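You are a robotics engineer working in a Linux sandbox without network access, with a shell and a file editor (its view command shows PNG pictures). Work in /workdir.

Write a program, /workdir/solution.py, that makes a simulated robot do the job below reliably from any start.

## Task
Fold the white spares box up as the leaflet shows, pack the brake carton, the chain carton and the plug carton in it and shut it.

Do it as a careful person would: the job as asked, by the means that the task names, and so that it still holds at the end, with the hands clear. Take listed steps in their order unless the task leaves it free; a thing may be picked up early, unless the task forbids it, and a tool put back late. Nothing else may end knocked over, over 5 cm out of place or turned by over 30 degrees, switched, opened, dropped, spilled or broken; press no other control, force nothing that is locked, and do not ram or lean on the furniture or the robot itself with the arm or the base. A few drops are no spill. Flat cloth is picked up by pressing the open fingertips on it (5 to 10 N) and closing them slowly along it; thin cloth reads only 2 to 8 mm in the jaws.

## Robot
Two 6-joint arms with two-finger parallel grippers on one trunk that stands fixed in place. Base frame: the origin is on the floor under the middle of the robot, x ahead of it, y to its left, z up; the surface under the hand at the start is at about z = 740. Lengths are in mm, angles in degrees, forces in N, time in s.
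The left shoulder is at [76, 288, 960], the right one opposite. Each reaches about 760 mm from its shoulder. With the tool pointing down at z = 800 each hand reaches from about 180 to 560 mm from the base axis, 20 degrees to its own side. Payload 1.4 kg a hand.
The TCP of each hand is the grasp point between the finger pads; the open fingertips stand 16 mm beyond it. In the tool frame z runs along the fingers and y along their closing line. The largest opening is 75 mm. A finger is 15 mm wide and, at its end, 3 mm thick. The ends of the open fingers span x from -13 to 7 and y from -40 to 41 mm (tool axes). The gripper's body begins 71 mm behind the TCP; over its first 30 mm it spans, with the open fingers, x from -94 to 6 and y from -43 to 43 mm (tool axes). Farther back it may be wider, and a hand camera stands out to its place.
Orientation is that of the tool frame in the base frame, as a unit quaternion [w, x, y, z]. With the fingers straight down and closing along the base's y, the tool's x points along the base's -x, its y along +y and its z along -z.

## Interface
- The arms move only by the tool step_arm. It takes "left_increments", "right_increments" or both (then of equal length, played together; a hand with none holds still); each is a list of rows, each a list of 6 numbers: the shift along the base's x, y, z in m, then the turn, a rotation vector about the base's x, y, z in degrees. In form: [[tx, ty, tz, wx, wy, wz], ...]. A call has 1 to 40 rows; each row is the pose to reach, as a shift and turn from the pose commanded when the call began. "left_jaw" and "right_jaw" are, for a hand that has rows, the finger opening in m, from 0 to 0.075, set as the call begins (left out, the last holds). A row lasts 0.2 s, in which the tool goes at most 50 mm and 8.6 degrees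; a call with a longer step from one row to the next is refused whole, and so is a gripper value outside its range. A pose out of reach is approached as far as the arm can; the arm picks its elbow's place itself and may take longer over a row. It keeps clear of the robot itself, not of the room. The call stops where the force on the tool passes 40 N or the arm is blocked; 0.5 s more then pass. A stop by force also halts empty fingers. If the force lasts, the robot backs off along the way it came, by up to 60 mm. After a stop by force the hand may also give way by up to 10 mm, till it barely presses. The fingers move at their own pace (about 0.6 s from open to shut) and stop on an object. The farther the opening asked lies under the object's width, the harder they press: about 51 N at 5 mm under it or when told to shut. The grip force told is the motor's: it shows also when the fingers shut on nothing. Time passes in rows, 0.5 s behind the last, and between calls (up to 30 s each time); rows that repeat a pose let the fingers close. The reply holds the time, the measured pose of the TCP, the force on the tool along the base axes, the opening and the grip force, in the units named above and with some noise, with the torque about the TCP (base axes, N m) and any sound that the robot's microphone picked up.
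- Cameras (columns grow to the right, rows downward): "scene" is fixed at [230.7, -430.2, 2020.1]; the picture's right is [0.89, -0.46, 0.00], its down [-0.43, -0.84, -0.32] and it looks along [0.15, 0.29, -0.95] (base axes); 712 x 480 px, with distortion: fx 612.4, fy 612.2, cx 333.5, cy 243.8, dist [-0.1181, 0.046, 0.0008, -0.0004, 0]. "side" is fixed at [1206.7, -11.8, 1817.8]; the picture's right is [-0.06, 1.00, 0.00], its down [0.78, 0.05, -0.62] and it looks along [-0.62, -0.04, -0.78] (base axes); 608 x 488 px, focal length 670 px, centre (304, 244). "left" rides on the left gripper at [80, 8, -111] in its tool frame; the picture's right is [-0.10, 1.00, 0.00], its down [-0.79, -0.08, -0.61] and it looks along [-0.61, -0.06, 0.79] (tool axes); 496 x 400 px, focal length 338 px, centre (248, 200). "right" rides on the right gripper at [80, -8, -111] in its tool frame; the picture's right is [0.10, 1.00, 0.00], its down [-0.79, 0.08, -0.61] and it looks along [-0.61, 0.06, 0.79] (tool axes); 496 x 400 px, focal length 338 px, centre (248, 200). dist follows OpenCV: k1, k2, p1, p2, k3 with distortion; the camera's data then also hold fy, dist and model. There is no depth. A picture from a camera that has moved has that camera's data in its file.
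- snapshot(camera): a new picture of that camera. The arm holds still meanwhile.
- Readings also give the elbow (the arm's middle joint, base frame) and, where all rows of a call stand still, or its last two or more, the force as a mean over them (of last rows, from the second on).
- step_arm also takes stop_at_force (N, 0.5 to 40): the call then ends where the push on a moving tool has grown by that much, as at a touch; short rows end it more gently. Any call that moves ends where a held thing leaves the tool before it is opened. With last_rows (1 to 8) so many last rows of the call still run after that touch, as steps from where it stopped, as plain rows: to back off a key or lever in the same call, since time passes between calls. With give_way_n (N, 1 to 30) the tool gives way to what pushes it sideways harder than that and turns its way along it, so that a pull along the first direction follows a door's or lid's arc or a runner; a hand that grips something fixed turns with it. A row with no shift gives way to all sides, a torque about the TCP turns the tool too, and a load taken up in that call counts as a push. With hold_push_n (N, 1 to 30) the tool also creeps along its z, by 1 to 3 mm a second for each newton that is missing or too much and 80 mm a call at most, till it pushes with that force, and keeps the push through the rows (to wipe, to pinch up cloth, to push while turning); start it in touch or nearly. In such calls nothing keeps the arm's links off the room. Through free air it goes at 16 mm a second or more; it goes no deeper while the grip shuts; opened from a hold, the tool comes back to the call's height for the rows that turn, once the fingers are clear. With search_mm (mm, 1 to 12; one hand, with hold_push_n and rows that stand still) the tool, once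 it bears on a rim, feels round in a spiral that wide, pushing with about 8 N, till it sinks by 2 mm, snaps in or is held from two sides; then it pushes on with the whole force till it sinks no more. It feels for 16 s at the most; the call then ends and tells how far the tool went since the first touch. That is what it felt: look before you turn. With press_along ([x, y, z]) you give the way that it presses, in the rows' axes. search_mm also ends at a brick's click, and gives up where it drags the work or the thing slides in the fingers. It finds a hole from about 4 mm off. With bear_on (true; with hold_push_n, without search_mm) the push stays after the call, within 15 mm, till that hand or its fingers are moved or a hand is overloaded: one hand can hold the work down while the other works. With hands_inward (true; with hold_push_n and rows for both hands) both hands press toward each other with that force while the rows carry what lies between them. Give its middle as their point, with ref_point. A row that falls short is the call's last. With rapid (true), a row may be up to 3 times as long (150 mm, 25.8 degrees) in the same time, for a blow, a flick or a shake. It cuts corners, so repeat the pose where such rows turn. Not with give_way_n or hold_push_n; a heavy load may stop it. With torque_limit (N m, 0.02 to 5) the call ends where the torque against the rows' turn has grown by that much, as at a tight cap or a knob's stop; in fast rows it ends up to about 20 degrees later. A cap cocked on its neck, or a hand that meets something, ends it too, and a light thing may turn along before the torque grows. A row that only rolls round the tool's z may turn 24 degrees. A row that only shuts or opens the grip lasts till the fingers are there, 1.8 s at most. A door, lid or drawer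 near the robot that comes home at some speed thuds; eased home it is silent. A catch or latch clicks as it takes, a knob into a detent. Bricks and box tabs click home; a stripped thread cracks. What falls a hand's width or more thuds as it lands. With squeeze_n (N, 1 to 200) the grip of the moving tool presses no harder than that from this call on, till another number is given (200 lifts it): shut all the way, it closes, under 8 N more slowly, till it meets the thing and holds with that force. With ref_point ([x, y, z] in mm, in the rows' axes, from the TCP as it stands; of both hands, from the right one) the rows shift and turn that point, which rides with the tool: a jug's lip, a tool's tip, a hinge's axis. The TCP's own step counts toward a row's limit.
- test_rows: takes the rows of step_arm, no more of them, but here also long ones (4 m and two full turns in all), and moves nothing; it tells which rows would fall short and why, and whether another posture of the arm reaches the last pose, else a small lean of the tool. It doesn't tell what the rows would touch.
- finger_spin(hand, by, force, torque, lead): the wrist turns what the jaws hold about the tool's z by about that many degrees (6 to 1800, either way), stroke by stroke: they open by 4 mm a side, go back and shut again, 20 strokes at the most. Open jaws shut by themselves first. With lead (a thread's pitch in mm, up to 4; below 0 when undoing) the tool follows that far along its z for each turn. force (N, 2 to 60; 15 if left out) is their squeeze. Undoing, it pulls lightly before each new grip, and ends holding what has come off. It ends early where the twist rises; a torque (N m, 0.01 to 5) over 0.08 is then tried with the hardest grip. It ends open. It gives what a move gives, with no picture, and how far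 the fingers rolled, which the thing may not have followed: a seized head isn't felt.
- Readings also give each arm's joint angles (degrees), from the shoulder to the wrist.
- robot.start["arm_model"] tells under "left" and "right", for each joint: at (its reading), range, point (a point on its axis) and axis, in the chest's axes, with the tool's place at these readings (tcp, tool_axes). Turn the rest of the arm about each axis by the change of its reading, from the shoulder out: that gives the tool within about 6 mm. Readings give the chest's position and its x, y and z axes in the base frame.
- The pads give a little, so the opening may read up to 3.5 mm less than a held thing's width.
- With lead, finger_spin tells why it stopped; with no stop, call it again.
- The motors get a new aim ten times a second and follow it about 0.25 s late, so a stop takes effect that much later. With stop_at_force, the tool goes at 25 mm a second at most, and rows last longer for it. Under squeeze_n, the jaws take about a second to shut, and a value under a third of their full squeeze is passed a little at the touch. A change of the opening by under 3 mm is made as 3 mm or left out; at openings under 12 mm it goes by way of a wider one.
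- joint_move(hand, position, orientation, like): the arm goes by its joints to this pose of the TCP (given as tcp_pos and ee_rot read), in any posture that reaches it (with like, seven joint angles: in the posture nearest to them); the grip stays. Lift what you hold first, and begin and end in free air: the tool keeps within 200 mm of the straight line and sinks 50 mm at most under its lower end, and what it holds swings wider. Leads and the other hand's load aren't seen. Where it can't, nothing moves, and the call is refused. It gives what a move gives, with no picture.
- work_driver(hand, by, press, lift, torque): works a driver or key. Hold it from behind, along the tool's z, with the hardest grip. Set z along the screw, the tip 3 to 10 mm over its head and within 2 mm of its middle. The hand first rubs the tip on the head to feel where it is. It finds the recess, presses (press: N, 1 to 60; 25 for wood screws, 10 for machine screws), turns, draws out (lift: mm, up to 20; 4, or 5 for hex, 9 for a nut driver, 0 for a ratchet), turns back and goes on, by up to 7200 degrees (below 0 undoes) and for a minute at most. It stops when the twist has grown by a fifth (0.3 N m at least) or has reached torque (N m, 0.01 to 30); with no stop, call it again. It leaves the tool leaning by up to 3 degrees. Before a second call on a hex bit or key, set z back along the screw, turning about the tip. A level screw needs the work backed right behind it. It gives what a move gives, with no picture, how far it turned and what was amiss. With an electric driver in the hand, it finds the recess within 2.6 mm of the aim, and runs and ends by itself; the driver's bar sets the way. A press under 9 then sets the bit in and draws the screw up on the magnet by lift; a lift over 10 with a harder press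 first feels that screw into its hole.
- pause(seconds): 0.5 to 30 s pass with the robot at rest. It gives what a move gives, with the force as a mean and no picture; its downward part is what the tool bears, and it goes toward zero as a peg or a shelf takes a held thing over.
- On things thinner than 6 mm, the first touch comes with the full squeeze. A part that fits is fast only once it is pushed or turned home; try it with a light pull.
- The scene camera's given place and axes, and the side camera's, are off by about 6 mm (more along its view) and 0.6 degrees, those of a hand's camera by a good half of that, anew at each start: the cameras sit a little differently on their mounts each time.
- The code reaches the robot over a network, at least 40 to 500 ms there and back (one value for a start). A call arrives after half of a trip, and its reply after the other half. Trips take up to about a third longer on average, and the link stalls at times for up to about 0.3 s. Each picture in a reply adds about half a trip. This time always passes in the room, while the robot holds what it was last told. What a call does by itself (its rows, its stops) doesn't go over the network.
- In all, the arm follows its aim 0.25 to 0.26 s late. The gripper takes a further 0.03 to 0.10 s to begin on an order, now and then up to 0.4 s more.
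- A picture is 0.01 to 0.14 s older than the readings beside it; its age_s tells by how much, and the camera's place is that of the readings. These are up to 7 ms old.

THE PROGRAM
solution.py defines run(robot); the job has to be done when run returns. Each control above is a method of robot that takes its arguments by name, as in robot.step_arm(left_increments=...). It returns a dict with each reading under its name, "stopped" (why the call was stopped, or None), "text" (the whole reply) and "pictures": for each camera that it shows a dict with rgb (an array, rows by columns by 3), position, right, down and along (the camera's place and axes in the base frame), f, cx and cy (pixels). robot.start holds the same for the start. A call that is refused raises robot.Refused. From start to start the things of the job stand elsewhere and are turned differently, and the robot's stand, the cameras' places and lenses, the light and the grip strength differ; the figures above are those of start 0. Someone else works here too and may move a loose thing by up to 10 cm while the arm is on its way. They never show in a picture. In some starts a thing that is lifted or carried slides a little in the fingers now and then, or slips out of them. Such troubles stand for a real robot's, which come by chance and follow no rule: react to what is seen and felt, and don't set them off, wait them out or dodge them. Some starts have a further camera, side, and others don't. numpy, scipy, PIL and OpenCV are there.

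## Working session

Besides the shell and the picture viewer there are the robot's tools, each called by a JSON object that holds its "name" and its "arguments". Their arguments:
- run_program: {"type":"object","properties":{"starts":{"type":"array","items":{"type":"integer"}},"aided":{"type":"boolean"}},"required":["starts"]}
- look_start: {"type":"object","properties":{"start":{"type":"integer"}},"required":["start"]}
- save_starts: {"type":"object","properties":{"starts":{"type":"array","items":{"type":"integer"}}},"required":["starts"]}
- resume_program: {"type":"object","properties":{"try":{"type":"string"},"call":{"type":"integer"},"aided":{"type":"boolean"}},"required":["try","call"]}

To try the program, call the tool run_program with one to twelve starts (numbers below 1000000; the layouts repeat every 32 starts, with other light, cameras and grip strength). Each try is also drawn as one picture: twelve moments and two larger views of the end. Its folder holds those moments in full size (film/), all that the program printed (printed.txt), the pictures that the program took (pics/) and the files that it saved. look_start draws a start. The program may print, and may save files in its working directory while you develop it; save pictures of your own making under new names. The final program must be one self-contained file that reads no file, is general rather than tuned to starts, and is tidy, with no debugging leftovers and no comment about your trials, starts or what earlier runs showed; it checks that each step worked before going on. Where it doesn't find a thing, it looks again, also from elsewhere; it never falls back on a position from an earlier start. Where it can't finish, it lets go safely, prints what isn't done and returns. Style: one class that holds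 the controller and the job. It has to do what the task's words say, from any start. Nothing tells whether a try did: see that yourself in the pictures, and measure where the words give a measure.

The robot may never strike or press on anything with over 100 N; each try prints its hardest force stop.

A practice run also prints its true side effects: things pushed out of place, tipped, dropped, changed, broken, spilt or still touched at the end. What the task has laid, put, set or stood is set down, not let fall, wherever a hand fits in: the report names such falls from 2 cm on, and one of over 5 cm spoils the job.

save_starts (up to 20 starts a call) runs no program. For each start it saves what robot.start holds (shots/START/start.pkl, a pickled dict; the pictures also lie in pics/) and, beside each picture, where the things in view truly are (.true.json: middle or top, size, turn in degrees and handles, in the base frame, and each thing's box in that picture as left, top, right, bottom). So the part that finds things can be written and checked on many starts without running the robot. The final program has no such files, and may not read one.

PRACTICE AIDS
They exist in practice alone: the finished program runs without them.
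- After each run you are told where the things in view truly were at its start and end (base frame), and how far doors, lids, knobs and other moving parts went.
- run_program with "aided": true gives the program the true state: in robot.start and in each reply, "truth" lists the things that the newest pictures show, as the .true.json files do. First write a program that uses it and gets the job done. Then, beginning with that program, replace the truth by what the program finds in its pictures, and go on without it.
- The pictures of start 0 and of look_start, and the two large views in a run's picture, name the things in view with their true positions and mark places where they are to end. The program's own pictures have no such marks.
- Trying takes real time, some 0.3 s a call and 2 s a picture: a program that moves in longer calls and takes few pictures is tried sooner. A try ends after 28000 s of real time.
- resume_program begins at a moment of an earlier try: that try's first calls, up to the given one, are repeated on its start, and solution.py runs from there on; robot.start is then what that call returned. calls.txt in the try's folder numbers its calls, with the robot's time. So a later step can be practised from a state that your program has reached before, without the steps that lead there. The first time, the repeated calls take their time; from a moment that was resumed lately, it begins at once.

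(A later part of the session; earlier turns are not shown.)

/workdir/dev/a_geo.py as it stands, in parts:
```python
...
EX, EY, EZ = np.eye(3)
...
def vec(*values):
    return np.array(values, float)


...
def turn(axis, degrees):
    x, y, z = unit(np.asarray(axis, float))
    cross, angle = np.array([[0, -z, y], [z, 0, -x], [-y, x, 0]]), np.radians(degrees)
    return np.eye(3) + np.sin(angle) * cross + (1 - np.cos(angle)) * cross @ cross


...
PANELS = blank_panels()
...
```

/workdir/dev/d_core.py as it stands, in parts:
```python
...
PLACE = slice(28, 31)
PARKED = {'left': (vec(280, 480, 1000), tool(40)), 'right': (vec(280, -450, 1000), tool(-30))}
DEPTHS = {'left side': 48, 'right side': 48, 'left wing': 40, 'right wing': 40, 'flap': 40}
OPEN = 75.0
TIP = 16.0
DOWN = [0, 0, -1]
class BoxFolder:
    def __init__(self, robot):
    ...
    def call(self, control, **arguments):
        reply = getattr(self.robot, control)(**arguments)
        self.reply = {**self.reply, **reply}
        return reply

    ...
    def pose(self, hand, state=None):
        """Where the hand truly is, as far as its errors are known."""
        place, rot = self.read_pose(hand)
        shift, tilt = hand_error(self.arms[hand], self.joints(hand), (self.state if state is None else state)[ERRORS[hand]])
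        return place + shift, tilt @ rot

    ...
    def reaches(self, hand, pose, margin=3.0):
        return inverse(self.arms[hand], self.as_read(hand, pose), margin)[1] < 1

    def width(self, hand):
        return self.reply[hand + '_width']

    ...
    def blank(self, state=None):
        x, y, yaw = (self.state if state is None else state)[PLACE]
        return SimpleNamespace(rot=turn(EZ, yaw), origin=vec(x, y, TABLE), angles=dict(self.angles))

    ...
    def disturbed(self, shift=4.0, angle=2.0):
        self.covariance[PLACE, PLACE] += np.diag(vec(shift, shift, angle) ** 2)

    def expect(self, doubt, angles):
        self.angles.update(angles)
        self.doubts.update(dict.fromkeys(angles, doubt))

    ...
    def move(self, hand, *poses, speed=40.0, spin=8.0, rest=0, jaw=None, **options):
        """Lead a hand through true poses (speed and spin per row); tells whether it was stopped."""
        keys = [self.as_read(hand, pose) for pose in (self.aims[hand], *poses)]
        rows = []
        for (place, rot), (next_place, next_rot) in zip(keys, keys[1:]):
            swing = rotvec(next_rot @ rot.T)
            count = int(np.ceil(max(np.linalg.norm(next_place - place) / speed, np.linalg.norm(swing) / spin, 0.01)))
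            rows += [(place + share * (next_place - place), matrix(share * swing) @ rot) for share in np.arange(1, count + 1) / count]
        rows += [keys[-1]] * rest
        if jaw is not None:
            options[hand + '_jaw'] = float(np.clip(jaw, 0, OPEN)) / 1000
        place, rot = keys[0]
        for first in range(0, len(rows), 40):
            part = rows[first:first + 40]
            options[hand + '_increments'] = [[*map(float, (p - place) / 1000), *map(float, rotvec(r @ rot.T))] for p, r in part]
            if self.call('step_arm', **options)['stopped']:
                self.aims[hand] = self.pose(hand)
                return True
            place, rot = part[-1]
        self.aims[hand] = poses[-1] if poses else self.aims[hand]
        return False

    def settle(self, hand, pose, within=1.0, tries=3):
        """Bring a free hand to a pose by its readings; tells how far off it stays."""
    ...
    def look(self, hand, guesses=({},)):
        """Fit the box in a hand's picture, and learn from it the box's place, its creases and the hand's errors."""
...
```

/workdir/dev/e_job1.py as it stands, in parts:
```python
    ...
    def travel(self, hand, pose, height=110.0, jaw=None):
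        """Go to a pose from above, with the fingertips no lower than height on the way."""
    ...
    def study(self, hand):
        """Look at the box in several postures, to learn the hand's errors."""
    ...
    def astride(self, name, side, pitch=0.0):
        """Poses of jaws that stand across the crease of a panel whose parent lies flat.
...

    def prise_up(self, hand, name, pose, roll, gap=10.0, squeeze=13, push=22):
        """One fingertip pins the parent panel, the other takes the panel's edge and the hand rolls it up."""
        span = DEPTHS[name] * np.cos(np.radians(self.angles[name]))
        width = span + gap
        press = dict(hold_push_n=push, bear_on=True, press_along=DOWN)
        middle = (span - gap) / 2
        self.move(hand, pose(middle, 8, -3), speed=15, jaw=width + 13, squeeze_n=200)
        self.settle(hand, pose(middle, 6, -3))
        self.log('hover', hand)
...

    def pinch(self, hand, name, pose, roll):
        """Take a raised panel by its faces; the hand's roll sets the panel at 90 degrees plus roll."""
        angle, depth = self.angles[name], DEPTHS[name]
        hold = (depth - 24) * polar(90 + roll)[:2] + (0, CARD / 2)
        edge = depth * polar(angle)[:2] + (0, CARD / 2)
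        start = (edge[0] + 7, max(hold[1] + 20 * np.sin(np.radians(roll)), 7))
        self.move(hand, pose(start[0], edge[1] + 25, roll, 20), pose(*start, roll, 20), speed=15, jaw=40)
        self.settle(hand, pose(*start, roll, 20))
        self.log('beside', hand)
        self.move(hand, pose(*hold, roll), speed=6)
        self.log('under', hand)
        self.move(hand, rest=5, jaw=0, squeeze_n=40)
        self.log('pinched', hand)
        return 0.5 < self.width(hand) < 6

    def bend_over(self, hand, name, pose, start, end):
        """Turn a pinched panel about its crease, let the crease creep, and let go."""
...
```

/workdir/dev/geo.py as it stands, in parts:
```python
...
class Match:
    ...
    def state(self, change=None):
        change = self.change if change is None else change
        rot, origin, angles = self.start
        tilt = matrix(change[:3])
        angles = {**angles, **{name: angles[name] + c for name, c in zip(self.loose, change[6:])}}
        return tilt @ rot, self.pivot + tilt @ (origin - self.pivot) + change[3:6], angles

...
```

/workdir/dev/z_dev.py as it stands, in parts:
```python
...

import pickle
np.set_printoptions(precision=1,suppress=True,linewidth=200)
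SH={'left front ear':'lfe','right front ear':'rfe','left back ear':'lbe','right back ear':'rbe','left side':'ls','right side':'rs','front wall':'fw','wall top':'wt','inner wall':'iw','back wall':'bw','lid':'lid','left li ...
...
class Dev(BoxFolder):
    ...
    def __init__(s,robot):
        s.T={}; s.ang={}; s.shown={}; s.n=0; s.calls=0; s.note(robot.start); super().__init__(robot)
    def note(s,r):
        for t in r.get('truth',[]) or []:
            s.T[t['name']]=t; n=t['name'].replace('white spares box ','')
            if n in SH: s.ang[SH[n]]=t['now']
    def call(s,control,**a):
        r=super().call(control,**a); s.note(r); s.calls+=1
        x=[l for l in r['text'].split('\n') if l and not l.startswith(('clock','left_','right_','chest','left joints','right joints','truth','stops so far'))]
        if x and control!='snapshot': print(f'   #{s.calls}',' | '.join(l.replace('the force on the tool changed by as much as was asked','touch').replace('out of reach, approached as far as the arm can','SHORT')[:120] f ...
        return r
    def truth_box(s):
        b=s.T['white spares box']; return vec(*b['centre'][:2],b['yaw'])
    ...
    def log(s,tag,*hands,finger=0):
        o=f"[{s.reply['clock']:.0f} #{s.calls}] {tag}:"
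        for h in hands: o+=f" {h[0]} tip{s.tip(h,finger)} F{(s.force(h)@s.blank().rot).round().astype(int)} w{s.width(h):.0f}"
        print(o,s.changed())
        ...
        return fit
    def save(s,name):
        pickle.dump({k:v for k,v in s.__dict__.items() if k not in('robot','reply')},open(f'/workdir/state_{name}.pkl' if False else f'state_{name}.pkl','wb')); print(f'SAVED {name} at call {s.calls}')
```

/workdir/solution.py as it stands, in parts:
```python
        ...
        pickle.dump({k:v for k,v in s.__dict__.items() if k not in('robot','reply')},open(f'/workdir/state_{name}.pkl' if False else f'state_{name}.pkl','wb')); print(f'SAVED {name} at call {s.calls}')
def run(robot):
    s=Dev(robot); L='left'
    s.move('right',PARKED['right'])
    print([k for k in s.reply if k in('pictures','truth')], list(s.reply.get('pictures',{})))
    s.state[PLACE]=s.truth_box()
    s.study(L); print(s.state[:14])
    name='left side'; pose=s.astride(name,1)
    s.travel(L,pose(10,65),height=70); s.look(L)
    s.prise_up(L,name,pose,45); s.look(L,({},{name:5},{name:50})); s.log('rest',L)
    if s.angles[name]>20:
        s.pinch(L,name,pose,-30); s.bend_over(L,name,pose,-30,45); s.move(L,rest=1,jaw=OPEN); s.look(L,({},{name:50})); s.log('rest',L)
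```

{"name": "run_program", "arguments": {"starts": [0,3,13], "aided": true}}

```text
start 0: the program ran to its end; ended at 49 s after 26 calls; force stops 0; side effects: none; picture: runs/024_start0/film.png
truly, at the start (base frame, mm): white spares box middle [360.0, 78.0, 741.0], turned -78.0 degrees; brake carton middle [439.0, -321.0, 762.0], turned 18.0 degrees; white spares box inside top [362.0, 79.0, 743.0], turned -78.0 degrees; chain carton middle [419.0, -238.0, 761.0], turned 8.0 degrees; plug carton middle [398.0, -156.0, 763.0], turned 17.0 degrees; white spares box front wall middle [262.0, 58.0, 741.0], turned to -0.0 degrees (shut 90.0, open 0.0); spares board middle [420.0, -243.0, 746.0], turned 14.0 degrees; white spares box wall top middle [235.0, 52.0, 741.0], turned to -0.0 degrees (shut 90.0, open 0.0); white spares box inner wall middle [208.0, 47.0, 741.0], turned to 0.0 degrees (shut 90.0, open 0.0); white spares box left side middle [335.0, 196.0, 741.0], turned to 0.0 degrees (shut 90.0, open 0.0); white spares box right side middle [385.0, -40.0, 741.0], turned to 0.0 degrees (shut 90.0, open 0.0); white spares box left front ear middle [235.0, 175.0, 741.0], turned to -0.0 degrees (shut 90.0, open 0.0); white spares box right front ear middle [285.0, -61.0, 741.0], turned to -0.0 degrees (shut 90.0, open 0.0); white spares box back wall middle [459.0, 99.0, 741.0], turned to -0.0 degrees (shut 90.0, open 0.0); white spares box left back ear middle [434.0, 217.0, 741.0], turned to 0.0 degrees (shut 90.0, open 0.0); white spares box right back ear middle [483.0, -19.0, 741.0], turned to 0.0 degrees (shut 90.0, open 0.0)
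truly, at the end (base frame, mm): white spares box middle [361.0, 69.0, 742.0], turned -74.0 degrees; brake carton middle [439.0, -321.0, 762.0], turned 18.0 degrees; white spares box inside top [362.0, 70.0, 743.0], turned -74.0 degrees; chain carton middle [419.0, -238.0, 761.0], turned 8.0 degrees; plug carton middle [398.0, -156.0, 763.0], turned 17.0 degrees; white spares box left side middle [328.0, 185.0, 745.0], turned to 9.5 degrees (shut 90.0, open 0.0); white spares box left back ear middle [424.0, 212.0, 745.0], turned to 0.0 degrees (shut 90.0, open 0.0); white spares box left front ear middle [229.0, 157.0, 745.0], turned to -0.0 degrees (shut 90.0, open 0.0); white spares box back wall middle [458.0, 97.0, 741.0], turned to 0.0 degrees (shut 90.0, open 0.0); white spares box front wall middle [264.0, 42.0, 742.0], turned to -0.0 degrees (shut 90.0, open 0.0); white spares box wall top middle [237.0, 35.0, 742.0], turned to -0.0 degrees (shut 90.0, open 0.0); white spares box left lid wing middle [522.0, 230.0, 742.0], turned to 0.1 degrees (shut 90.0, open 0.0); white spares box inner wall middle [211.0, 27.0, 742.0], turned to -0.0 degrees (shut 90.0, open 0.0); white spares box lid middle [549.0, 123.0, 741.0], turned to 0.0 degrees (shut 90.0, open 0.0); white spares box right side middle [393.0, -47.0, 742.0], turned to 0.0 degrees (shut 90.0, open 0.0); white spares box right back ear middle [490.0, -19.0, 742.0], turned to 0.2 degrees (shut 90.0, open 0.0)
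truly, parts that move: white spares box front wall turns from 90 (shut) to 0 (open) degrees: -0 at the start, -0 to 0.2 on the way, -0 at the end; white spares box wall top turns from 90 (shut) to 0 (open) degrees: -0 at the start, -0 to -0 on the way, -0 at the end; white spares box inner wall turns from 90 (shut) to 0 (open) degrees: 0 at the start, 0 to 0 on the way, -0 at the end; white spares box left side turns from 90 (shut) to 0 (open) degrees: 0 at the start, 0 to 18.2 on the way, 9.5 at the end; white spares box right side turns from 90 (shut) to 0 (open) degrees: 0 at the start, 0 to 0 on the way, 0 at the end; white spares box left front ear turns from 90 (shut) to 0 (open) degrees: -0 at the start, -0 to -0 on the way, -0 at the end; white spares box right front ear turns from 90 (shut) to 0 (open) degrees: -0 at the start, -0 to -0 on the way, -0 at the end; white spares box back wall turns from 90 (shut) to 0 (open) degrees: -0 at the start, -0 to 0.1 on the way, 0 at the end
['truth', 'pictures'] []
   #3 look l 143/0.85 moved[ 1.8  5.8 -0.2] 
   #5 look l 160/0.91 moved[-1.1  0.1 -0.2] 
   #7 look l 92/0.81 moved[ 0.5 -0.6 -0.5] 
   #9 look l 110/0.84 moved[-0.4  0.4  0.2] 
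[-0.   0.  -0.1 -3.9  0.5 -0.7  0.1 -0.   0.6  0.3 -0.2 -0.4 -1.8 -1.3]
   #11 look l 86/0.91 moved[-0.3  0.   0.2] 
[20 #14] hover: l tip[-116.1    0.3    5.6] F[ 1 -1  2] w71  box(360, 78, -78, 0)
   #15 stopped in row 4 (left hand): touch; the commanded pose now lies on the row's line, as far along as the tool got
[22 #15] touch: l tip[-115.4   -0.7    1. ] F[0 1 3] w71 
[24 #16] closed: l tip[-115.8   -0.7    1.1] F[0 0 1] w57 
[25 #17] press: l tip[-115.9   -1.9   -1.4] F[-1  2 22] w57 
[32 #18] squeeze: l tip[-117.2   -2.1   -1.2] F[-3  1 23] w52 
[33 #19] roll 8: l tip[-117.   -2.    2.] F[-5  3 24] w52 ls=9
[36 #20] roll 16: l tip[-116.6   -2.8    5.4] F[-1  3 23] w52 ls=18
[39 #21] roll 28: l tip[-113.9   -1.8    7.2] F[ 4  4 18] w32 ls=10 box(360, 79, -78, 0)
[41 #22] roll 45: l tip[-117.4   -5.3    4. ] F[2 3 5] w13  box(351, 93, -79, 0)
[45 #23] dwell: l tip[-123.3   -8.1    1.2] F[ 5  2 18] w9  box(348, 100, -79, 0)
   #26 look l 59/0.92 moved[-1.8 -8.9  3.6] ls=11±2(10)
[49 #26] rest: l tip[-113.    12.1   20. ] F[ 2  3 -2] w75  box(361, 69, -74, 0)

start 3: the program ran to its end; ended at 44 s after 25 calls; force stops 0; side effects: none; picture: runs/024_start3/film.png
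truly, at the start (base frame, mm): white spares box middle [378.0, 221.0, 741.0], turned -81.0 degrees; brake carton middle [335.0, -71.0, 762.0], turned 163.0 degrees; white spares box inside top [380.0, 221.0, 743.0], turned -81.0 degrees; chain carton middle [304.0, -150.0, 761.0], turned 153.0 degrees; plug carton middle [274.0, -230.0, 763.0], turned 162.0 degrees; spares board middle [306.0, -146.0, 746.0], turned 159.0 degrees; white spares box front wall middle [278.0, 206.0, 741.0], turned to -0.0 degrees (shut 90.0, open 0.0); white spares box wall top middle [251.0, 202.0, 741.0], turned to -0.0 degrees (shut 90.0, open 0.0); white spares box inner wall middle [225.0, 197.0, 741.0], turned to -0.0 degrees (shut 90.0, open 0.0); white spares box right front ear middle [295.0, 86.0, 741.0], turned to -0.0 degrees (shut 90.0, open 0.0); white spares box right side middle [396.0, 101.0, 741.0], turned to 0.0 degrees (shut 90.0, open 0.0); white spares box left front ear middle [259.0, 325.0, 741.0], turned to -0.0 degrees (shut 90.0, open 0.0); white spares box left side middle [360.0, 340.0, 741.0], turned to 0.0 degrees (shut 90.0, open 0.0); white spares box back wall middle [478.0, 236.0, 741.0], turned to -0.0 degrees (shut 90.0, open 0.0); white spares box right back ear middle [495.0, 117.0, 741.0], turned to 0.0 degrees (shut 90.0, open 0.0); white spares box left back ear middle [459.0, 355.0, 741.0], turned to 0.0 degrees (shut 90.0, open 0.0)
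truly, at the end (base frame, mm): white spares box middle [374.0, 215.0, 741.0], turned -79.0 degrees; brake carton middle [335.0, -71.0, 762.0], turned 163.0 degrees; white spares box inside top [376.0, 215.0, 743.0], turned -79.0 degrees; chain carton middle [304.0, -150.0, 761.0], turned 153.0 degrees; plug carton middle [274.0, -230.0, 763.0], turned 162.0 degrees; white spares box left side middle [352.0, 333.0, 746.0], turned to 9.8 degrees (shut 90.0, open 0.0); white spares box left back ear middle [450.0, 351.0, 746.0], turned to 0.0 degrees (shut 90.0, open 0.0); white spares box left front ear middle [251.0, 314.0, 746.0], turned to 0.0 degrees (shut 90.0, open 0.0); white spares box back wall middle [473.0, 233.0, 742.0], turned to 0.0 degrees (shut 90.0, open 0.0); white spares box front wall middle [275.0, 196.0, 742.0], turned to 0.0 degrees (shut 90.0, open 0.0); white spares box wall top middle [248.0, 191.0, 742.0], turned to 0.0 degrees (shut 90.0, open 0.0); white spares box left lid wing middle [550.0, 360.0, 742.0], turned to 0.1 degrees (shut 90.0, open 0.0); white spares box inner wall middle [222.0, 186.0, 742.0], turned to 0.0 degrees (shut 90.0, open 0.0); white spares box lid middle [567.0, 251.0, 742.0], turned to -0.0 degrees (shut 90.0, open 0.0); white spares box right side middle [397.0, 96.0, 742.0], turned to 0.0 degrees (shut 90.0, open 0.0); white spares box right back ear middle [495.0, 115.0, 742.0], turned to 0.0 degrees (shut 90.0, open 0.0)
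truly, parts that move: white spares box front wall turns from 90 (shut) to 0 (open) degrees: -0 at the start, -0 to 0.3 on the way, 0 at the end; white spares box wall top turns from 90 (shut) to 0 (open) degrees: -0 at the start, -0 to -0 on the way, 0 at the end; white spares box inner wall turns from 90 (shut) to 0 (open) degrees: -0 at the start, -0 to -0 on the way, 0 at the end; white spares box right front ear turns from 90 (shut) to 0 (open) degrees: -0 at the start, -0 to -0 on the way, -0 at the end; white spares box right side turns from 90 (shut) to 0 (open) degrees: 0 at the start, 0 to 0 on the way, 0 at the end; white spares box left front ear turns from 90 (shut) to 0 (open) degrees: -0 at the start, -0 to -0 on the way, 0 at the end; white spares box left side turns from 90 (shut) to 0 (open) degrees: 0 at the start, 0 to 17.8 on the way, 9.8 at the end; white spares box back wall turns from 90 (shut) to 0 (open) degrees: -0 at the start, -0 to 0.1 on the way, 0 at the end
['truth', 'pictures'] []
   #3 look l 201/0.89 moved[ 3.5  5.6 -0.8] 
   #5 look l 83/0.99 moved[-0.6 -0.  -0.6] 
   #7 look l 107/0.84 moved[ 0.1 -0.4 -0.3] 
   #9 look l 158/0.92 moved[-0.7  0.1  0.1] 
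[-0.  -0.  -0.1 -3.8 -1.4  0.5  0.  -0.1  0.3 -0.2 -0.1 -0.6 -1.4  1.8]
   #11 look l 90/0.92 moved[-0.7  0.1  0.1] 
[18 #13] hover: l tip[-116.     0.4    5.5] F[0 1 2] w71  box(378, 221, -81, 0)
   #14 stopped in row 4 (left hand): touch; the commanded pose now lies on the row's line, as far along as the tool got
[20 #14] touch: l tip[-115.5    0.5    2.2] F[1 1 2] w71 
[21 #15] closed: l tip[-115.7   -0.4    2. ] F[0 2 0] w57  box(378, 219, -81, 0)
[22 #16] press: l tip[-116.2   -1.4   -0. ] F[ 2  1 25] w57 
[29 #17] squeeze: l tip[-116.3   -1.8   -0.2] F[-1  1 23] w54  box(378, 220, -81, 0)
[30 #18] roll 8: l tip[-115.9   -2.7    2.8] F[-4  2 25] w54 ls=8
[32 #19] roll 16: l tip[-115.3   -2.8    6.8] F[ 0  3 24] w53 ls=18
[35 #20] roll 28: l tip[-113.4   -0.7   11. ] F[ 6  4 16] w38 ls=10 box(378, 221, -81, 0)
[37 #21] roll 45: l tip[-114.5   -2.4    7.8] F[ 2 -1 12] w12  box(371, 236, -83, 0)
[40 #22] dwell: l tip[-123.2   -4.5    5.7] F[ 5  0 18] w10  box(367, 245, -84, 0)
   #25 look l 63/0.97 moved[-4.4 -5.5  1.8] ls=11±2(10)
[44 #25] rest: l tip[-110.1    9.8   26.3] F[ 0  4 -1] w75  box(374, 215, -79, 0)

start 13: the program ran to its end; ended at 42 s after 27 calls; force stops 0; side effects: none; picture: runs/024_start13/film.png
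truly, at the start (base frame, mm): white spares box middle [397.0, 111.0, 741.0], turned -88.0 degrees; brake carton middle [489.0, -150.0, 762.0], turned 101.0 degrees; white spares box inside top [399.0, 111.0, 743.0], turned -88.0 degrees; chain carton middle [405.0, -161.0, 761.0], turned 91.0 degrees; plug carton middle [321.0, -171.0, 763.0], turned 100.0 degrees; white spares box front wall middle [296.0, 106.0, 741.0], turned to -0.0 degrees (shut 90.0, open 0.0); white spares box wall top middle [269.0, 105.0, 741.0], turned to -0.0 degrees (shut 90.0, open 0.0); white spares box inner wall middle [242.0, 104.0, 741.0], turned to -0.0 degrees (shut 90.0, open 0.0); white spares box left front ear middle [289.0, 227.0, 741.0], turned to -0.0 degrees (shut 90.0, open 0.0); white spares box right front ear middle [300.0, -14.0, 741.0], turned to -0.0 degrees (shut 90.0, open 0.0); white spares box left side middle [392.0, 231.0, 741.0], turned to 0.0 degrees (shut 90.0, open 0.0); white spares box right side middle [402.0, -10.0, 741.0], turned to 0.0 degrees (shut 90.0, open 0.0); white spares box back wall middle [498.0, 115.0, 741.0], turned to -0.0 degrees (shut 90.0, open 0.0); white spares box left back ear middle [492.0, 235.0, 741.0], turned to 0.0 degrees (shut 90.0, open 0.0); white spares box right back ear middle [502.0, -5.0, 741.0], turned to 0.0 degrees (shut 90.0, open 0.0); white spares box lid middle [593.0, 119.0, 741.0], turned to 0.0 degrees (shut 90.0, open 0.0)
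truly, at the end (base frame, mm): white spares box middle [394.0, 104.0, 741.0], turned -85.0 degrees; brake carton middle [489.0, -150.0, 762.0], turned 101.0 degrees; white spares box inside top [395.0, 104.0, 743.0], turned -85.0 degrees; chain carton middle [405.0, -161.0, 761.0], turned 91.0 degrees; plug carton middle [321.0, -171.0, 763.0], turned 100.0 degrees; white spares box left side middle [384.0, 224.0, 745.0], turned to 8.5 degrees (shut 90.0, open 0.0); white spares box left back ear middle [484.0, 232.0, 745.0], turned to 0.1 degrees (shut 90.0, open 0.0); white spares box left front ear middle [282.0, 215.0, 745.0], turned to 0.0 degrees (shut 90.0, open 0.0); white spares box back wall middle [494.0, 112.0, 741.0], turned to 0.0 degrees (shut 90.0, open 0.0); white spares box front wall middle [293.0, 96.0, 742.0], turned to 0.0 degrees (shut 90.0, open 0.0); white spares box wall top middle [266.0, 93.0, 742.0], turned to -0.0 degrees (shut 90.0, open 0.0); white spares box left lid wing middle [583.0, 230.0, 742.0], turned to 0.1 degrees (shut 90.0, open 0.0); white spares box inner wall middle [239.0, 91.0, 742.0], turned to -0.0 degrees (shut 90.0, open 0.0); white spares box lid middle [589.0, 120.0, 741.0], turned to 0.0 degrees (shut 90.0, open 0.0); white spares box right side middle [404.0, -16.0, 741.0], turned to -0.0 degrees (shut 90.0, open 0.0); white spares box right back ear middle [504.0, -8.0, 742.0], turned to 0.2 degrees (shut 90.0, open 0.0)
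truly, parts that move: white spares box front wall turns from 90 (shut) to 0 (open) degrees: -0 at the start, -0 to 0.2 on the way, 0 at the end; white spares box wall top turns from 90 (shut) to 0 (open) degrees: -0 at the start, -0 to -0 on the way, -0 at the end; white spares box inner wall turns from 90 (shut) to 0 (open) degrees: -0 at the start, -0 to -0 on the way, -0 at the end; white spares box left front ear turns from 90 (shut) to 0 (open) degrees: -0 at the start, -0 to -0 on the way, 0 at the end; white spares box right front ear turns from 90 (shut) to 0 (open) degrees: -0 at the start, -0 to -0 on the way, -0 at the end; white spares box left side turns from 90 (shut) to 0 (open) degrees: 0 at the start, 0 to 17.1 on the way, 8.5 at the end; white spares box right side turns from 90 (shut) to 0 (open) degrees: 0 at the start, 0 to 0 on the way, -0 at the end; white spares box back wall turns from 90 (shut) to 0 (open) degrees: -0 at the start, -0 to 0.2 on the way, 0 at the end
['truth', 'pictures'] []
   #3 look l 185/0.88 moved[0.8 1.5 1.8] 
   #5 look l 158/0.97 moved[-0.3 -0.6 -0.8] 
   #7 look l 119/0.83 moved[-0.1 -0.5 -0.3] 
   #9 look l 130/0.88 moved[ 0.2 -0.3  0. ] 
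[ 0.   0.1 -0.1 -0.4  0.8 -4.2  0.  -0.1  0.5  0.5 -0.5 -0.   0.3  0.6]
   #11 look l 97/0.92 moved[-0.  -0.   0.1] 
[17 #15] hover: l tip[-114.8    1.     5.8] F[ 0 -4  1] w71  box(397, 111, -88, 0)
   #16 stopped in row 5 (left hand): touch; the commanded pose now lies on the row's line, as far along as the tool got
[18 #16] touch: l tip[-114.8    0.2    1.9] F[1 4 2] w71 
[19 #17] closed: l tip[-116.5   -0.1    1.7] F[ 1  4 -1] w57  box(397, 110, -87, 0)
[21 #18] press: l tip[-116.6   -1.3   -0.9] F[ 0  2 24] w57 
[27 #19] squeeze: l tip[-117.6   -2.    -1.2] F[-3  3 22] w51 
[28 #20] roll 8: l tip[-117.3   -1.6    2.3] F[-4  3 24] w51 ls=8
[30 #21] roll 16: l tip[-116.3   -1.     6.4] F[-2  0 23] w50 ls=17
[33 #22] roll 28: l tip[-113.2   -0.5    8.5] F[ 5  5 16] w29 ls=8 box(397, 112, -88, 0)
[35 #23] roll 45: l tip[-114.6   -2.8    5.6] F[ 3 -3 14] w9  box(392, 124, -89, 0)
[38 #24] dwell: l tip[-122.    -4.7    3.5] F[ 6  2 20] w9  box(389, 132, -90, 0)
   #27 look l 65/0.96 moved[-3.7 -7.   2. ] ls=11±2(8)
[42 #27] rest: l tip[-111.9   10.9   22.3] F[1 2 0] w75  box(394, 104, -85, 0)
```

```bash
cd /workdir && head -c 900 runs/024_start0/calls.txt; echo; tail -n 2 runs/024_start0/calls.txt | cut -c1-200; ls runs/024_start0
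python3 - <<'E'
s=open('/workdir/dev/z_dev.py').read()
s=s.replace("""s.calls=0; s.note(robot.start); super().__init__(robot)""","""s.calls=0; s.hist={}; s.note(robot.start)
        if RESUME is None: super().__init__(robot)
        else:
            s.__dict__.update(pickle.loads(base64.b64decode(RESUME))); s.robot=robot; s.reply={**s.reply,**robot.start}; s.note(robot.start)
    def keep(s):
        s.hist[s.calls]=pickle.dumps({k:(v if k!='reply' else {a:b for a,b in v.items() if a not in('pictures','truth')}) for k,v in s.__dict__.items() if k not in('robot','hist')})
    def finish(s):
        s.keep(); pickle.dump(s.hist,open('states.pkl','wb'))""")
s=s.replace("        r=super().call(control,**a); s.note(r); s.calls+=1","        s.keep(); r=super().call(control,**a); s.note(r); s.calls+=1")
s=s.replace("import pickle\n","import pickle,base64,traceback\nRESUME=None\n")
s=s[:s.index("    def save(s,name):")]+'''def run(robot):
    s=Dev(robot)
    try: job(s)
    except Exception: print(traceback.format_exc()[-900:])
    s.finish()
'''
s=s.replace("l.replace('the force on the tool changed by as much as was asked','touch')","l.replace('the force on the tool changed by as much as was asked','touch').replace(\"; the commanded pose now lies on the row's line, as far along as the tool got\",'')")
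open('/workdir/dev/z_dev.py','w').write(s)
s=open('/workdir/dev/d_core.py').read()
s=s.replace("""        self.aims[hand] = poses[-1] if poses else self.aims[hand]
""","""        if 'hold_push_n' in options:
            self.aims[hand] = self.pose(hand)
        elif poses:
            self.aims[hand] = poses[-1]
""")
open('/workdir/dev/d_core.py','w').write(s)
s=open('/workdir/dev/e_job1.py').read()
a=s.index("    def prise_up"); b=s.index("    def pinch")
s=s[:a]+'''    def prise_up(self, hand, name, pose, roll, gap):
        """One fingertip pins the parent panel, the other takes the panel's edge and the hand rolls it up."""
        span = DEPTHS[name] * np.cos(np.radians(self.angles[name]))
        middle = (span - gap) / 2
        press = dict(hold_push_n=22, bear_on=True, press_along=DOWN)
        self.move(hand, pose(middle, 20, -3), pose(middle, 6, -3), speed=15, jaw=span + gap + 13, squeeze_n=200)
        self.settle(hand, pose(middle, 6, -3))
        self.move(hand, pose(middle, -8, -3), speed=2, stop_at_force=5)
        self.move(hand, rest=1, jaw=span + gap - 1)
        self.move(hand, rest=3, **press)
        self.log('press', hand)
        self.move(hand, rest=2, jaw=10, squeeze_n=13, **press)
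        self.log('squeeze', hand)
        place, rot = self.aims[hand]
        outward = self.blank().rot @ vec(*PANELS[name][2], 0)
        pivot = place + TIP * rot[:, 2] - outward * self.width(hand) / 2
        swings = [turn(np.cross(outward, EZ), angle) for angle in np.linspace(0, roll + 3, 5)[1:]]
        self.move(hand, *[(pivot + swing @ (place - pivot), swing @ rot) for swing in swings], spin=4, **press)
        self.log(f'roll {roll}', hand)
        self.call('pause', seconds=roll / 12)
        self.log('dwell', hand)
        place, rot = self.aims[hand]
        self.move(hand, (place + 6 * EZ, rot), rest=2, jaw=OPEN, squeeze_n=200)
        self.move(hand, (place + 15 * EZ, rot), pose(middle, 25 + roll / 2, 0))
        self.log('off', hand)
        self.expect(15, {name: 0.55 * (self.angles[name] + roll)})
        self.disturbed()

'''+s[b:]
open('/workdir/dev/e_job1.py','w').write(s)
E
cat > mk.sh <<'E'
#!/bin/bash
# ./mk.sh xN.py [RUN CALL] -> solution.py (dev build, optionally with the state after that call)
cd /workdir/dev; cat a_geo.py b_pic.py c_arm.py d_core.py e_job*.py z_dev.py $1 > ../solution.py
if [ -n "$2" ]; then python3 - "$2" "$3" >> ../solution.py <<'P'
import sys,glob,pickle,base64
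d=sorted(glob.glob('/workdir/runs/'+sys.argv[1]+'*'))[-1]
print('RESUME=%r'%base64.b64encode(pickle.load(open(d+'/states.pkl','rb'))[int(sys.argv[2])]))
P
fi
python3 -m py_compile ../solution.py
E
cat > dev/x1.py <<'E'
def job(s):
    L='left'
    s.move('right',PARKED['right'])
    s.state[PLACE]=s.truth_box(); s.verbose=False
    s.study(L); s.verbose=True
    name='left side'; pose=s.astride(name,1)
    s.travel(L,pose(10,65),height=70); s.look(L)
    s.prise_up(L,name,pose,14,10)
    s.prise_up(L,name,pose,45,16); s.move(L,pose(10,65)); s.look(L,({},{name:5},{name:50})); s.log('rest',L)
    if s.angles[name]>20:
        s.pinch(L,name,pose,-30); s.bend_over(L,name,pose,-30,45); s.move(L,rest=1,jaw=OPEN); s.look(L,({},{name:50})); s.log('rest',L)
E
./mk.sh x1.py
```

```text
1 2.1 s step_arm
2 4.2 s step_arm
3 4.5 s snapshot
4 6.8 s step_arm
5 7.1 s snapshot
6 10.2 s step_arm
7 10.5 s snapshot
8 13.0 s step_arm
9 13.2 s snapshot
10 16.3 s step_arm
11 16.5 s snapshot
12 18.6 s step_arm
13 19.5 s step_arm
14 20.5 s step_arm
15 22.2 s step_arm
16 23.6 s step_arm
17 25.1 s step_arm
18 31.5 s step_arm
19 33.2 s step_arm
20 35.6 s step_arm
21 38.6 s step_arm
22 41.3 s step_arm
23 45.1 s pause
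24 46.5 s step_arm
25 48.7 s step_arm
26 48.9 s snapshot

25 48.7 s step_arm
26 48.9 s snapshot
calls.txt
film
film.png
look003.png
look005.png
look007.png
look009.png
look011.png
look026.png
pics
printed.txt
solution.py
```

{"name": "run_program", "arguments": {"starts": [3], "aided": true}}

```text
start 3: the program ran to its end; ended at 61 s after 33 calls; force stops 1, the hardest at 40 N; side effects: none; picture: runs/025_start3/film.png
truly, at the start (base frame, mm): white spares box middle [378.0, 221.0, 741.0], turned -81.0 degrees; brake carton middle [335.0, -71.0, 762.0], turned 163.0 degrees; white spares box inside top [380.0, 221.0, 743.0], turned -81.0 degrees; chain carton middle [304.0, -150.0, 761.0], turned 153.0 degrees; plug carton middle [274.0, -230.0, 763.0], turned 162.0 degrees; spares board middle [306.0, -146.0, 746.0], turned 159.0 degrees; white spares box front wall middle [278.0, 206.0, 741.0], turned to -0.0 degrees (shut 90.0, open 0.0); white spares box wall top middle [251.0, 202.0, 741.0], turned to -0.0 degrees (shut 90.0, open 0.0); white spares box inner wall middle [225.0, 197.0, 741.0], turned to -0.0 degrees (shut 90.0, open 0.0); white spares box right front ear middle [295.0, 86.0, 741.0], turned to -0.0 degrees (shut 90.0, open 0.0); white spares box right side middle [396.0, 101.0, 741.0], turned to 0.0 degrees (shut 90.0, open 0.0); white spares box left front ear middle [259.0, 325.0, 741.0], turned to -0.0 degrees (shut 90.0, open 0.0); white spares box left side middle [360.0, 340.0, 741.0], turned to 0.0 degrees (shut 90.0, open 0.0); white spares box back wall middle [478.0, 236.0, 741.0], turned to -0.0 degrees (shut 90.0, open 0.0); white spares box right back ear middle [495.0, 117.0, 741.0], turned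 to 0.0 degrees (shut 90.0, open 0.0); white spares box left back ear middle [459.0, 355.0, 741.0], turned to 0.0 degrees (shut 90.0, open 0.0)
truly, at the end (base frame, mm): white spares box middle [379.0, 210.0, 742.0], turned -78.0 degrees; brake carton middle [335.0, -71.0, 762.0], turned 163.0 degrees; white spares box inside top [381.0, 210.0, 743.0], turned -78.0 degrees; chain carton middle [304.0, -150.0, 761.0], turned 153.0 degrees; plug carton middle [274.0, -230.0, 763.0], turned 162.0 degrees; white spares box left side middle [354.0, 327.0, 746.0], turned to 11.9 degrees (shut 90.0, open 0.0); white spares box left back ear middle [452.0, 348.0, 746.0], turned to 0.1 degrees (shut 90.0, open 0.0); white spares box left front ear middle [254.0, 306.0, 746.0], turned to 0.0 degrees (shut 90.0, open 0.0); white spares box back wall middle [477.0, 231.0, 742.0], turned to -0.0 degrees (shut 90.0, open 0.0); white spares box front wall middle [280.0, 189.0, 742.0], turned to 0.0 degrees (shut 90.0, open 0.0); white spares box wall top middle [254.0, 183.0, 742.0], turned to -0.0 degrees (shut 90.0, open 0.0); white spares box left lid wing middle [551.0, 359.0, 742.0], turned to 0.1 degrees (shut 90.0, open 0.0); white spares box inner wall middle [227.0, 178.0, 742.0], turned to -0.0 degrees (shut 90.0, open 0.0); white spares box lid middle [571.0, 251.0, 741.0], turned to 0.0 degrees (shut 90.0, open 0.0); white spares box right side middle [404.0, 92.0, 742.0], turned to 0.1 degrees (shut 90.0, open 0.0); white spares box right back ear middle [502.0, 113.0, 742.0], turned to 0.2 degrees (shut 90.0, open 0.0)
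truly, parts that move: white spares box front wall turns from 90 (shut) to 0 (open) degrees: -0 at the start, -0 to 0.2 on the way, 0 at the end; white spares box wall top turns from 90 (shut) to 0 (open) degrees: -0 at the start, -0 to -0 on the way, -0 at the end; white spares box inner wall turns from 90 (shut) to 0 (open) degrees: -0 at the start, -0 to -0 on the way, -0 at the end; white spares box right front ear turns from 90 (shut) to 0 (open) degrees: -0 at the start, -0 to -0 on the way, -0 at the end; white spares box right side turns from 90 (shut) to 0 (open) degrees: 0 at the start, 0 to 0.1 on the way, 0.1 at the end; white spares box left front ear turns from 90 (shut) to 0 (open) degrees: -0 at the start, -0 to -0 on the way, 0 at the end; white spares box left side turns from 90 (shut) to 0 (open) degrees: 0 at the start, 0 to 18.2 on the way, 11.9 at the end; white spares box back wall turns from 90 (shut) to 0 (open) degrees: -0 at the start, -0 to 0.1 on the way, -0 at the end
   #11 look l 88/0.90 moved[-1.   0.1  0.1] 
   #14 stopped in row 4 (left hand): touch
[22 #16] press: l tip[-116.2   -2.9    0.2] F[ 2  3 25] w57  box(378, 219, -81, 0)
[28 #17] squeeze: l tip[-117.5   -2.5    0.3] F[-3  2 22] w50  box(378, 220, -81, 0)
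[31 #18] roll 14: l tip[-116.9   -3.3    7.7] F[ 0  3 23] w49 ls=18
[33 #19] dwell: l tip[-116.9   -3.3    7.7] F[-1  4 23] w49 
[35 #21] off: l tip[-112.6    1.2   21.6] F[ 1  4 -2] w75 ls=4 box(378, 217, -81, 0)
   #22 stopped in row 2 (left hand): the force on the tool passed its limit at 40 N (the readings are from after the stop); the
   #24 stopped in row 5 (left hand): touch
[42 #26] press: l tip[-113.1   -1.5    0.1] F[ 1  2 25] w62 
[48 #27] squeeze: l tip[-113.4   -0.7    0.4] F[-2  1 22] w56  box(378, 219, -81, 0)
[52 #28] roll 45: l tip[-110.    -2.1   15. ] F[ 2 -1 12] w27 ls=12 box(373, 228, -82, 0)
[56 #29] dwell: l tip[-113.5   -3.5    7.3] F[ 5  0 15] w10  box(370, 234, -82, 0)
[60 #31] off: l tip[-105.6    1.6   18.7] F[ 2  2 -2] w75  box(379, 210, -78, 0)
   #33 look l 70/0.97 moved[ -0.1 -11.2   3. ] ls=13±2(12)
[61 #33] rest: l tip[-111.5    9.    35.5] F[-2  0 -3] w75
```

```bash
cd /workdir && grep -v '^     tq' runs/020_start0/printed.txt | cut -c1-150 | head -20; grep '^     tq' runs/020_start0/printed.txt | head -6; tail -n 22 runs/019_start0/solution.py; cut -c1-150 runs/019_start0/printed.txt | tail -n 22
```

```text
[38] press: l tip[-92.  -1.  -0.] F[-4.9  2.  23.2] e[-0.9 -0.8 -0.1] w58 box[358.0, 81.0, 741.0],-78.0,t0 ls=5.0
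[45] squeeze: l tip[-90.9  -0.9   0.3] F[-3.6  1.5 22.9] e[-0.7 -1.   0.1] w53 ls=5.0
[47] roll 15: l tip[-96.   -2.3   2.1] F[-2.9  2.4 24.7] e[-1.  -0.3 -0.6] w52 ls=22.5
[49] roll 30: l tip[-100.5   -0.6    4.9] F[ 2.4  3.4 18.9] e[-0.9  1.1 -1.6] w44 ls=35.7 fw=0.3
[50] roll 40: l tip[-102.3   -0.5    6.7] F[ 5.7  3.8 22.2] e[-1.2  1.8 -2.1] w43 ls=46.0 fw=0.3
[52] unroll: l tip[-98.4  -1.4   2.5] F[ 0.6  2.8 13.1] e[-0.7  0.5 -0.8] w44 box[358.0, 81.0, 742.0],-78.0,t0 ls=13.2 fw=0.3
[54] open: l tip[-112.4   -1.     6.2] F[-4.   4.3 13.4] e[-0.4  3.4 -1.2] w74 box[357.0, 79.0, 742.0],-78.0,t0 ls=13.1 fw=0.3
[55] back: l tip[-97.4   2.   54.2] F[ 2.2  2.9 -1.9] e[ 0.6 -0.1  0.4] w75 box[357.0, 78.0, 741.0],-78.0,t0 ls=14.5 fw=0.3
[61] press: l tip[-90.3  -1.7   0.1] F[-2.2  4.2 23. ] e[-0.8 -0.8 -0.3] w58 box[356.0, 80.0, 741.0],-78.0,t0 ls=14.6
[68] squeeze: l tip[-88.1  -1.3   0.1] F[-5.   0.6 22.3] e[-0.6 -1.  -0.2] w56 box[356.0, 81.0, 741.0],-78.0,t0 ls=14.6
[70] roll 15: l tip[-91.2  -3.1   1.9] F[-0.9  2.9 25.4] e[-1.  -0.3 -0.9] w54 ls=33.4
[72] roll 30: l tip[-97.3  -0.2   4.1] F[ 2.7  2.4 19.8] e[-0.9  1.1 -1.6] w44 box[356.0, 79.0, 741.0],-78.0,t0 ls=45.8 fw=0.3
[73] roll 40: l tip[-99.7  -0.5   4.8] F[ 4.4  3.  21.6] e[-1.4  2.  -2. ] w44 ls=56.3 fw=0.3
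[75] unroll: l tip[-95.6  -1.6   2. ] F[ 0.6  3.3 18.1] e[-0.8  0.5 -0.7] w44 box[356.0, 79.0, 742.0],-78.0,t0 ls=25.6 fw=0.3
[77] open: l tip[-108.5   -2.1    5. ] F[-2.2  4.4 16.2] e[-0.5  3.7 -1.5] w74 ls=21.0 fw=0.3
[78] back: l tip[-94.1   0.3  54.3] F[ 2.6  3.3 -1.8] e[0.4 0.1 0.1] w74 box[356.0, 78.0, 742.0],-78.0,t0 ls=21.0 fw=0.3
[84] press: l tip[-88.5  -1.4  -0.4] F[-2.2  3.9 23.7] e[-0.9 -0.8  0.2] w57 box[355.0, 81.0, 741.0],-78.0,t0 ls=21.1 fw=0.4
[90] squeeze: l tip[-86.9  -0.7  -0.1] F[-1.6  3.1 22.8] e[-0.7 -0.9  0.2] w57 box[355.0, 82.0, 741.0],-78.0,t0 ls=21.2 fw=0.4
[92] roll 15: l tip[-88.9  -1.5   1.6] F[-0.3  2.2 24.3] e[-1.1 -0.5 -0.3] w54 box[355.0, 81.0, 741.0],-78.0,t0 ls=41.3 fw=0.4
[94] roll 30: l tip[-95.5   1.1   3.8] F[ 1.8  2.9 19.8] e[-0.6  0.9 -1.6] w42 box[355.0, 79.0, 741.0],-78.0,t0 ls=55.1 fw=0.4
     tq [ 72. -20. -12.] grip 0.1 w 58.0
     tq [ 53. -23.  -7.] grip 9.4 w 53.0
     tq [ 97. -25. -21.] grip 12.7 w 52.2
     tq [63. -7. -7.] grip 7.7 w 44.2
     tq [ 77.  -8. -22.] grip 10.5 w 43.2
     tq [32. -9. -1.] grip 4.7 w 58.2
    w=66; s.fy=-w/2
    P=lambda z,roll,w,x=-87: s.at((x,0,z),tool(90,0,roll),-w/2)
    s.go(left=[P(100,-8,w),P(15,-3,w)],jl=w); 
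    s.go(left=[P(1,-3,w)],v=4,hold=1); s.log('down',L); tq()
    s.go(left=[P(1,-3,w)],hold=2,jl=54); s.log('close',L); tq()
    kw=dict(hold_push_n=20,bear_on=True,press_along=[0,0,-1])
    s.go(left=[s.cmd['left']],hold=4,**kw); s.log('press',L); t=tq()
    r=-3
    while t<0.1 and r<4:
        r+=0.5; s.go(left=[(s.cmd['left'][0],s.B@tool(90,0,r))],hold=1,**kw); s.log(f'roll {r}',L); t=tq()
    s.go(left=[s.cmd['left']],hold=5,jl=30,squeeze_n=10,**kw); s.log('squeeze',L); tq()
    s.snap('left')
    w=s.r['left_width']; s.fy=-w/2
    p,R=s.cmd['left']; c=p+16*R[:,2]-w/2*R[:,1]
    for r2 in (3,8,15,25,35):
        Q=rv(s.B[:,1],r2)
        s.go(left=[(c+Q@(p-c),Q@R)],w=3,**kw); s.log(f'roll {r2}',L); tq()
    s.snap('left','side')
    s.go(left=[s.cmd['left']],hold=3,jl=75); s.log('open',L)
    p,R=s.pose('left')
    s.go(left=[(p+V(0,0,9),R),P(20,0,75,-85)],w=7); s.log('back',L)
    s.snap('left','side')
[9] roll -2.5: l tip[-87.4  -1.2   1.4] F[-1.7  1.2 21.9] e[-0.6  0.1 -0.2] w54 
     torque tool [-51. -14.  10.] grip 0.1 w 53.8
[10] roll -2.0: l tip[-87.6  -1.2   1.1] F[-0.3  0.7 23.7] e[-1.   0.  -0.4] w54 
     torque tool [-53. -11.   3.] grip 0.0 w 53.8
[11] roll -1.5: l tip[-87.6  -1.2   0.7] F[ 0.2  1.5 21.8] e[-0.7 -0.  -0.3] w54 
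     torque tool [-40.  -7.   5.] grip 0.0 w 53.8
[13] roll -1.0: l tip[-87.6  -1.2   0.4] F[-2.4  2.3 22.9] e[-0.6 -0.3 -0.3] w54 
     torque tool [ 11. -19.   6.] grip 0.0 w 53.8
[19] squeeze: l tip[-86.7  -1.4   0.6] F[-3.7  0.8 19.8] e[-0.6 -0.3 -0.3] w53 box[360.0, 79.0, 741.0],-78.0,t0 
     torque tool [ 19. -18.   1.] grip 10.2 w 52.8
[21] roll 3: l tip[-93.7  -1.6   0.5] F[-5.2  1.6 19.9] e[-1.  -0.4 -0.5] w52 ls=3.0
     torque tool [71. -6. -3.] grip 9.3 w 52.5
[22] roll 8: l tip[-94.   -1.6   1.1] F[-4.1  3.1 24.9] e[-1.1 -0.2 -0.7] w52 ls=8.7
     torque tool [ 92. -20. -20.] grip 8.8 w 52.5
[23] roll 15: l tip[-95.   -1.7   2.5] F[-1.   3.4 22.6] e[-1.1  0.2 -1. ] w52 ls=16.7
     torque tool [ 95. -16. -12.] grip 6.8 w 52.0
[25] roll 25: l tip[-95.2   0.5   2.8] F[ 0.7  2.6 19. ] e[-0.6  0.2 -1. ] w40 box[360.0, 78.0, 741.0],-78.0,t0 ls=5.0
     torque tool [ 49. -13. -13.] grip 0.1 w 40.5
[26] roll 35: l tip[-94.    0.2   1.2] F[ 5.2  2.2 20.1] e[-0.9  0.8 -1.2] w30 box[359.0, 80.0, 741.0],-78.0,t0 ls=5.0
     torque tool [ 49.  -3. -15.] grip 0.1 w 30.2
[29] open: l tip[-108.4   -0.4   12.9] F[ 7.6  6.7 28.9] e[-1.7  5.  -3. ] w73 box[359.0, 81.0, 741.0],-78.0,t0 ls=5.0
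[31] back: l tip[-96.1   1.4   9.1] F[ 1.5  3.8 -2.1] e[0.  0.2 0. ] w74 box[358.0, 81.0, 741.0],-78.0,t0 ls=5.0
```

```bash
cd /workdir && python3 - <<'E'
s=open('/workdir/dev/e_job1.py').read()
a=s.index("    def prise_up"); b=s.index("    def pinch")
s=s[:a]+'''    def lift_off(self, hand, rise=28.0, **options):
        """Take a pressing hand up into free air, where its readings tell its aim again."""
        place, rot = self.aims[hand]
        self.move(hand, (place + rise * EZ, rot), speed=15, **options)
        self.aims[hand] = self.pose(hand)

    def prise_up(self, hand, name, pose, roll, gap=14, pull=6, more=0.35, squeeze=13):
        """One fingertip pins the parent panel, the other takes the panel's edge and the hand rolls it up."""
        span = DEPTHS[name] * np.cos(np.radians(self.angles[name]))
        middle = (span - gap) / 2
        press = dict(hold_push_n=23, bear_on=True, press_along=DOWN)
        self.move(hand, pose(middle, 20, -3), pose(middle, 6, -3), speed=15, jaw=span + gap + 11, squeeze_n=200)
        self.settle(hand, pose(middle, 6, -3))
        self.move(hand, pose(middle, -8, -3), speed=2, stop_at_force=5)
        self.move(hand, rest=1, jaw=span + gap - 1)
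        self.move(hand, rest=3, **press)
        self.move(hand, rest=1, jaw=10, squeeze_n=squeeze, **press)
        self.log('squeeze', hand)
        place, rot = self.aims[hand]
        outward = self.blank().rot @ vec(*PANELS[name][2], 0)
        pivot = place + TIP * rot[:, 2] - outward * self.width(hand) / 2

        def rolled(angle):
            swing = turn(np.cross(outward, EZ), angle)
            return pivot + swing @ (place - pivot) - (pull + more * angle) * outward, swing @ rot

        self.move(hand, *map(rolled, np.linspace(0, roll + 3, 6)), speed=6, spin=4, **press)
        self.log(f'roll {roll}', hand)
        self.call('pause', seconds=3)
        self.log('dwell', hand)
        place, rot = self.aims[hand]
        self.move(hand, (place + 8 * EZ + (pull + more * roll) / 2 * outward, rot), rest=1, jaw=OPEN, squeeze_n=200)
        self.lift_off(hand)
        self.move(hand, pose(10, 65))
        self.log('off', hand)
        self.expect(15, {name: 0.55 * (self.angles[name] + roll)})
        self.disturbed(6, 3)

'''+s[b:]
open('/workdir/dev/e_job1.py','w').write(s)
E
cat > dev/x1.py <<'E'
def job(s):
    L='left'
    s.move('right',PARKED['right'])
    s.state[PLACE]=s.truth_box(); s.verbose=False
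    s.study(L); s.verbose=True
    for name,kw in (('left side',{}),('right side',dict(pull=10,more=0.4,squeeze=10)),('left wing',dict(pull=8,squeeze=16)),('right wing',dict(pull=8,gap=20)),('flap',dict(pull=8,gap=8))):
        best=max(((min([r for r in range(-5,50,5) if not s.reaches(L,s.astride(name,side,pitch)(15,15,r))]+[50])-5-abs(pitch)*.2,side,pitch) for side in (1,-1) for pitch in (0,-15,15)))
        roll=best[0]+abs(best[2])*.2; print(name,best,kw)
        if roll<15: continue
        pose=s.astride(name,*best[1:])
        s.travel(L,pose(10,65),height=90,jaw=OPEN); s.look(L)
        s.prise_up(L,name,pose,roll,**kw); s.look(L,({},{name:5},{name:50}))
        if s.angles[name]>20 and name=='left side':
            s.pinch(L,name,pose,-25); s.bend_over(L,name,pose,-25,roll); s.move(L,rest=1,jaw=OPEN); s.look(L,({},{name:50})); s.log('rest',L)
E
./mk.sh x1.py
```

```text
(no output)
```

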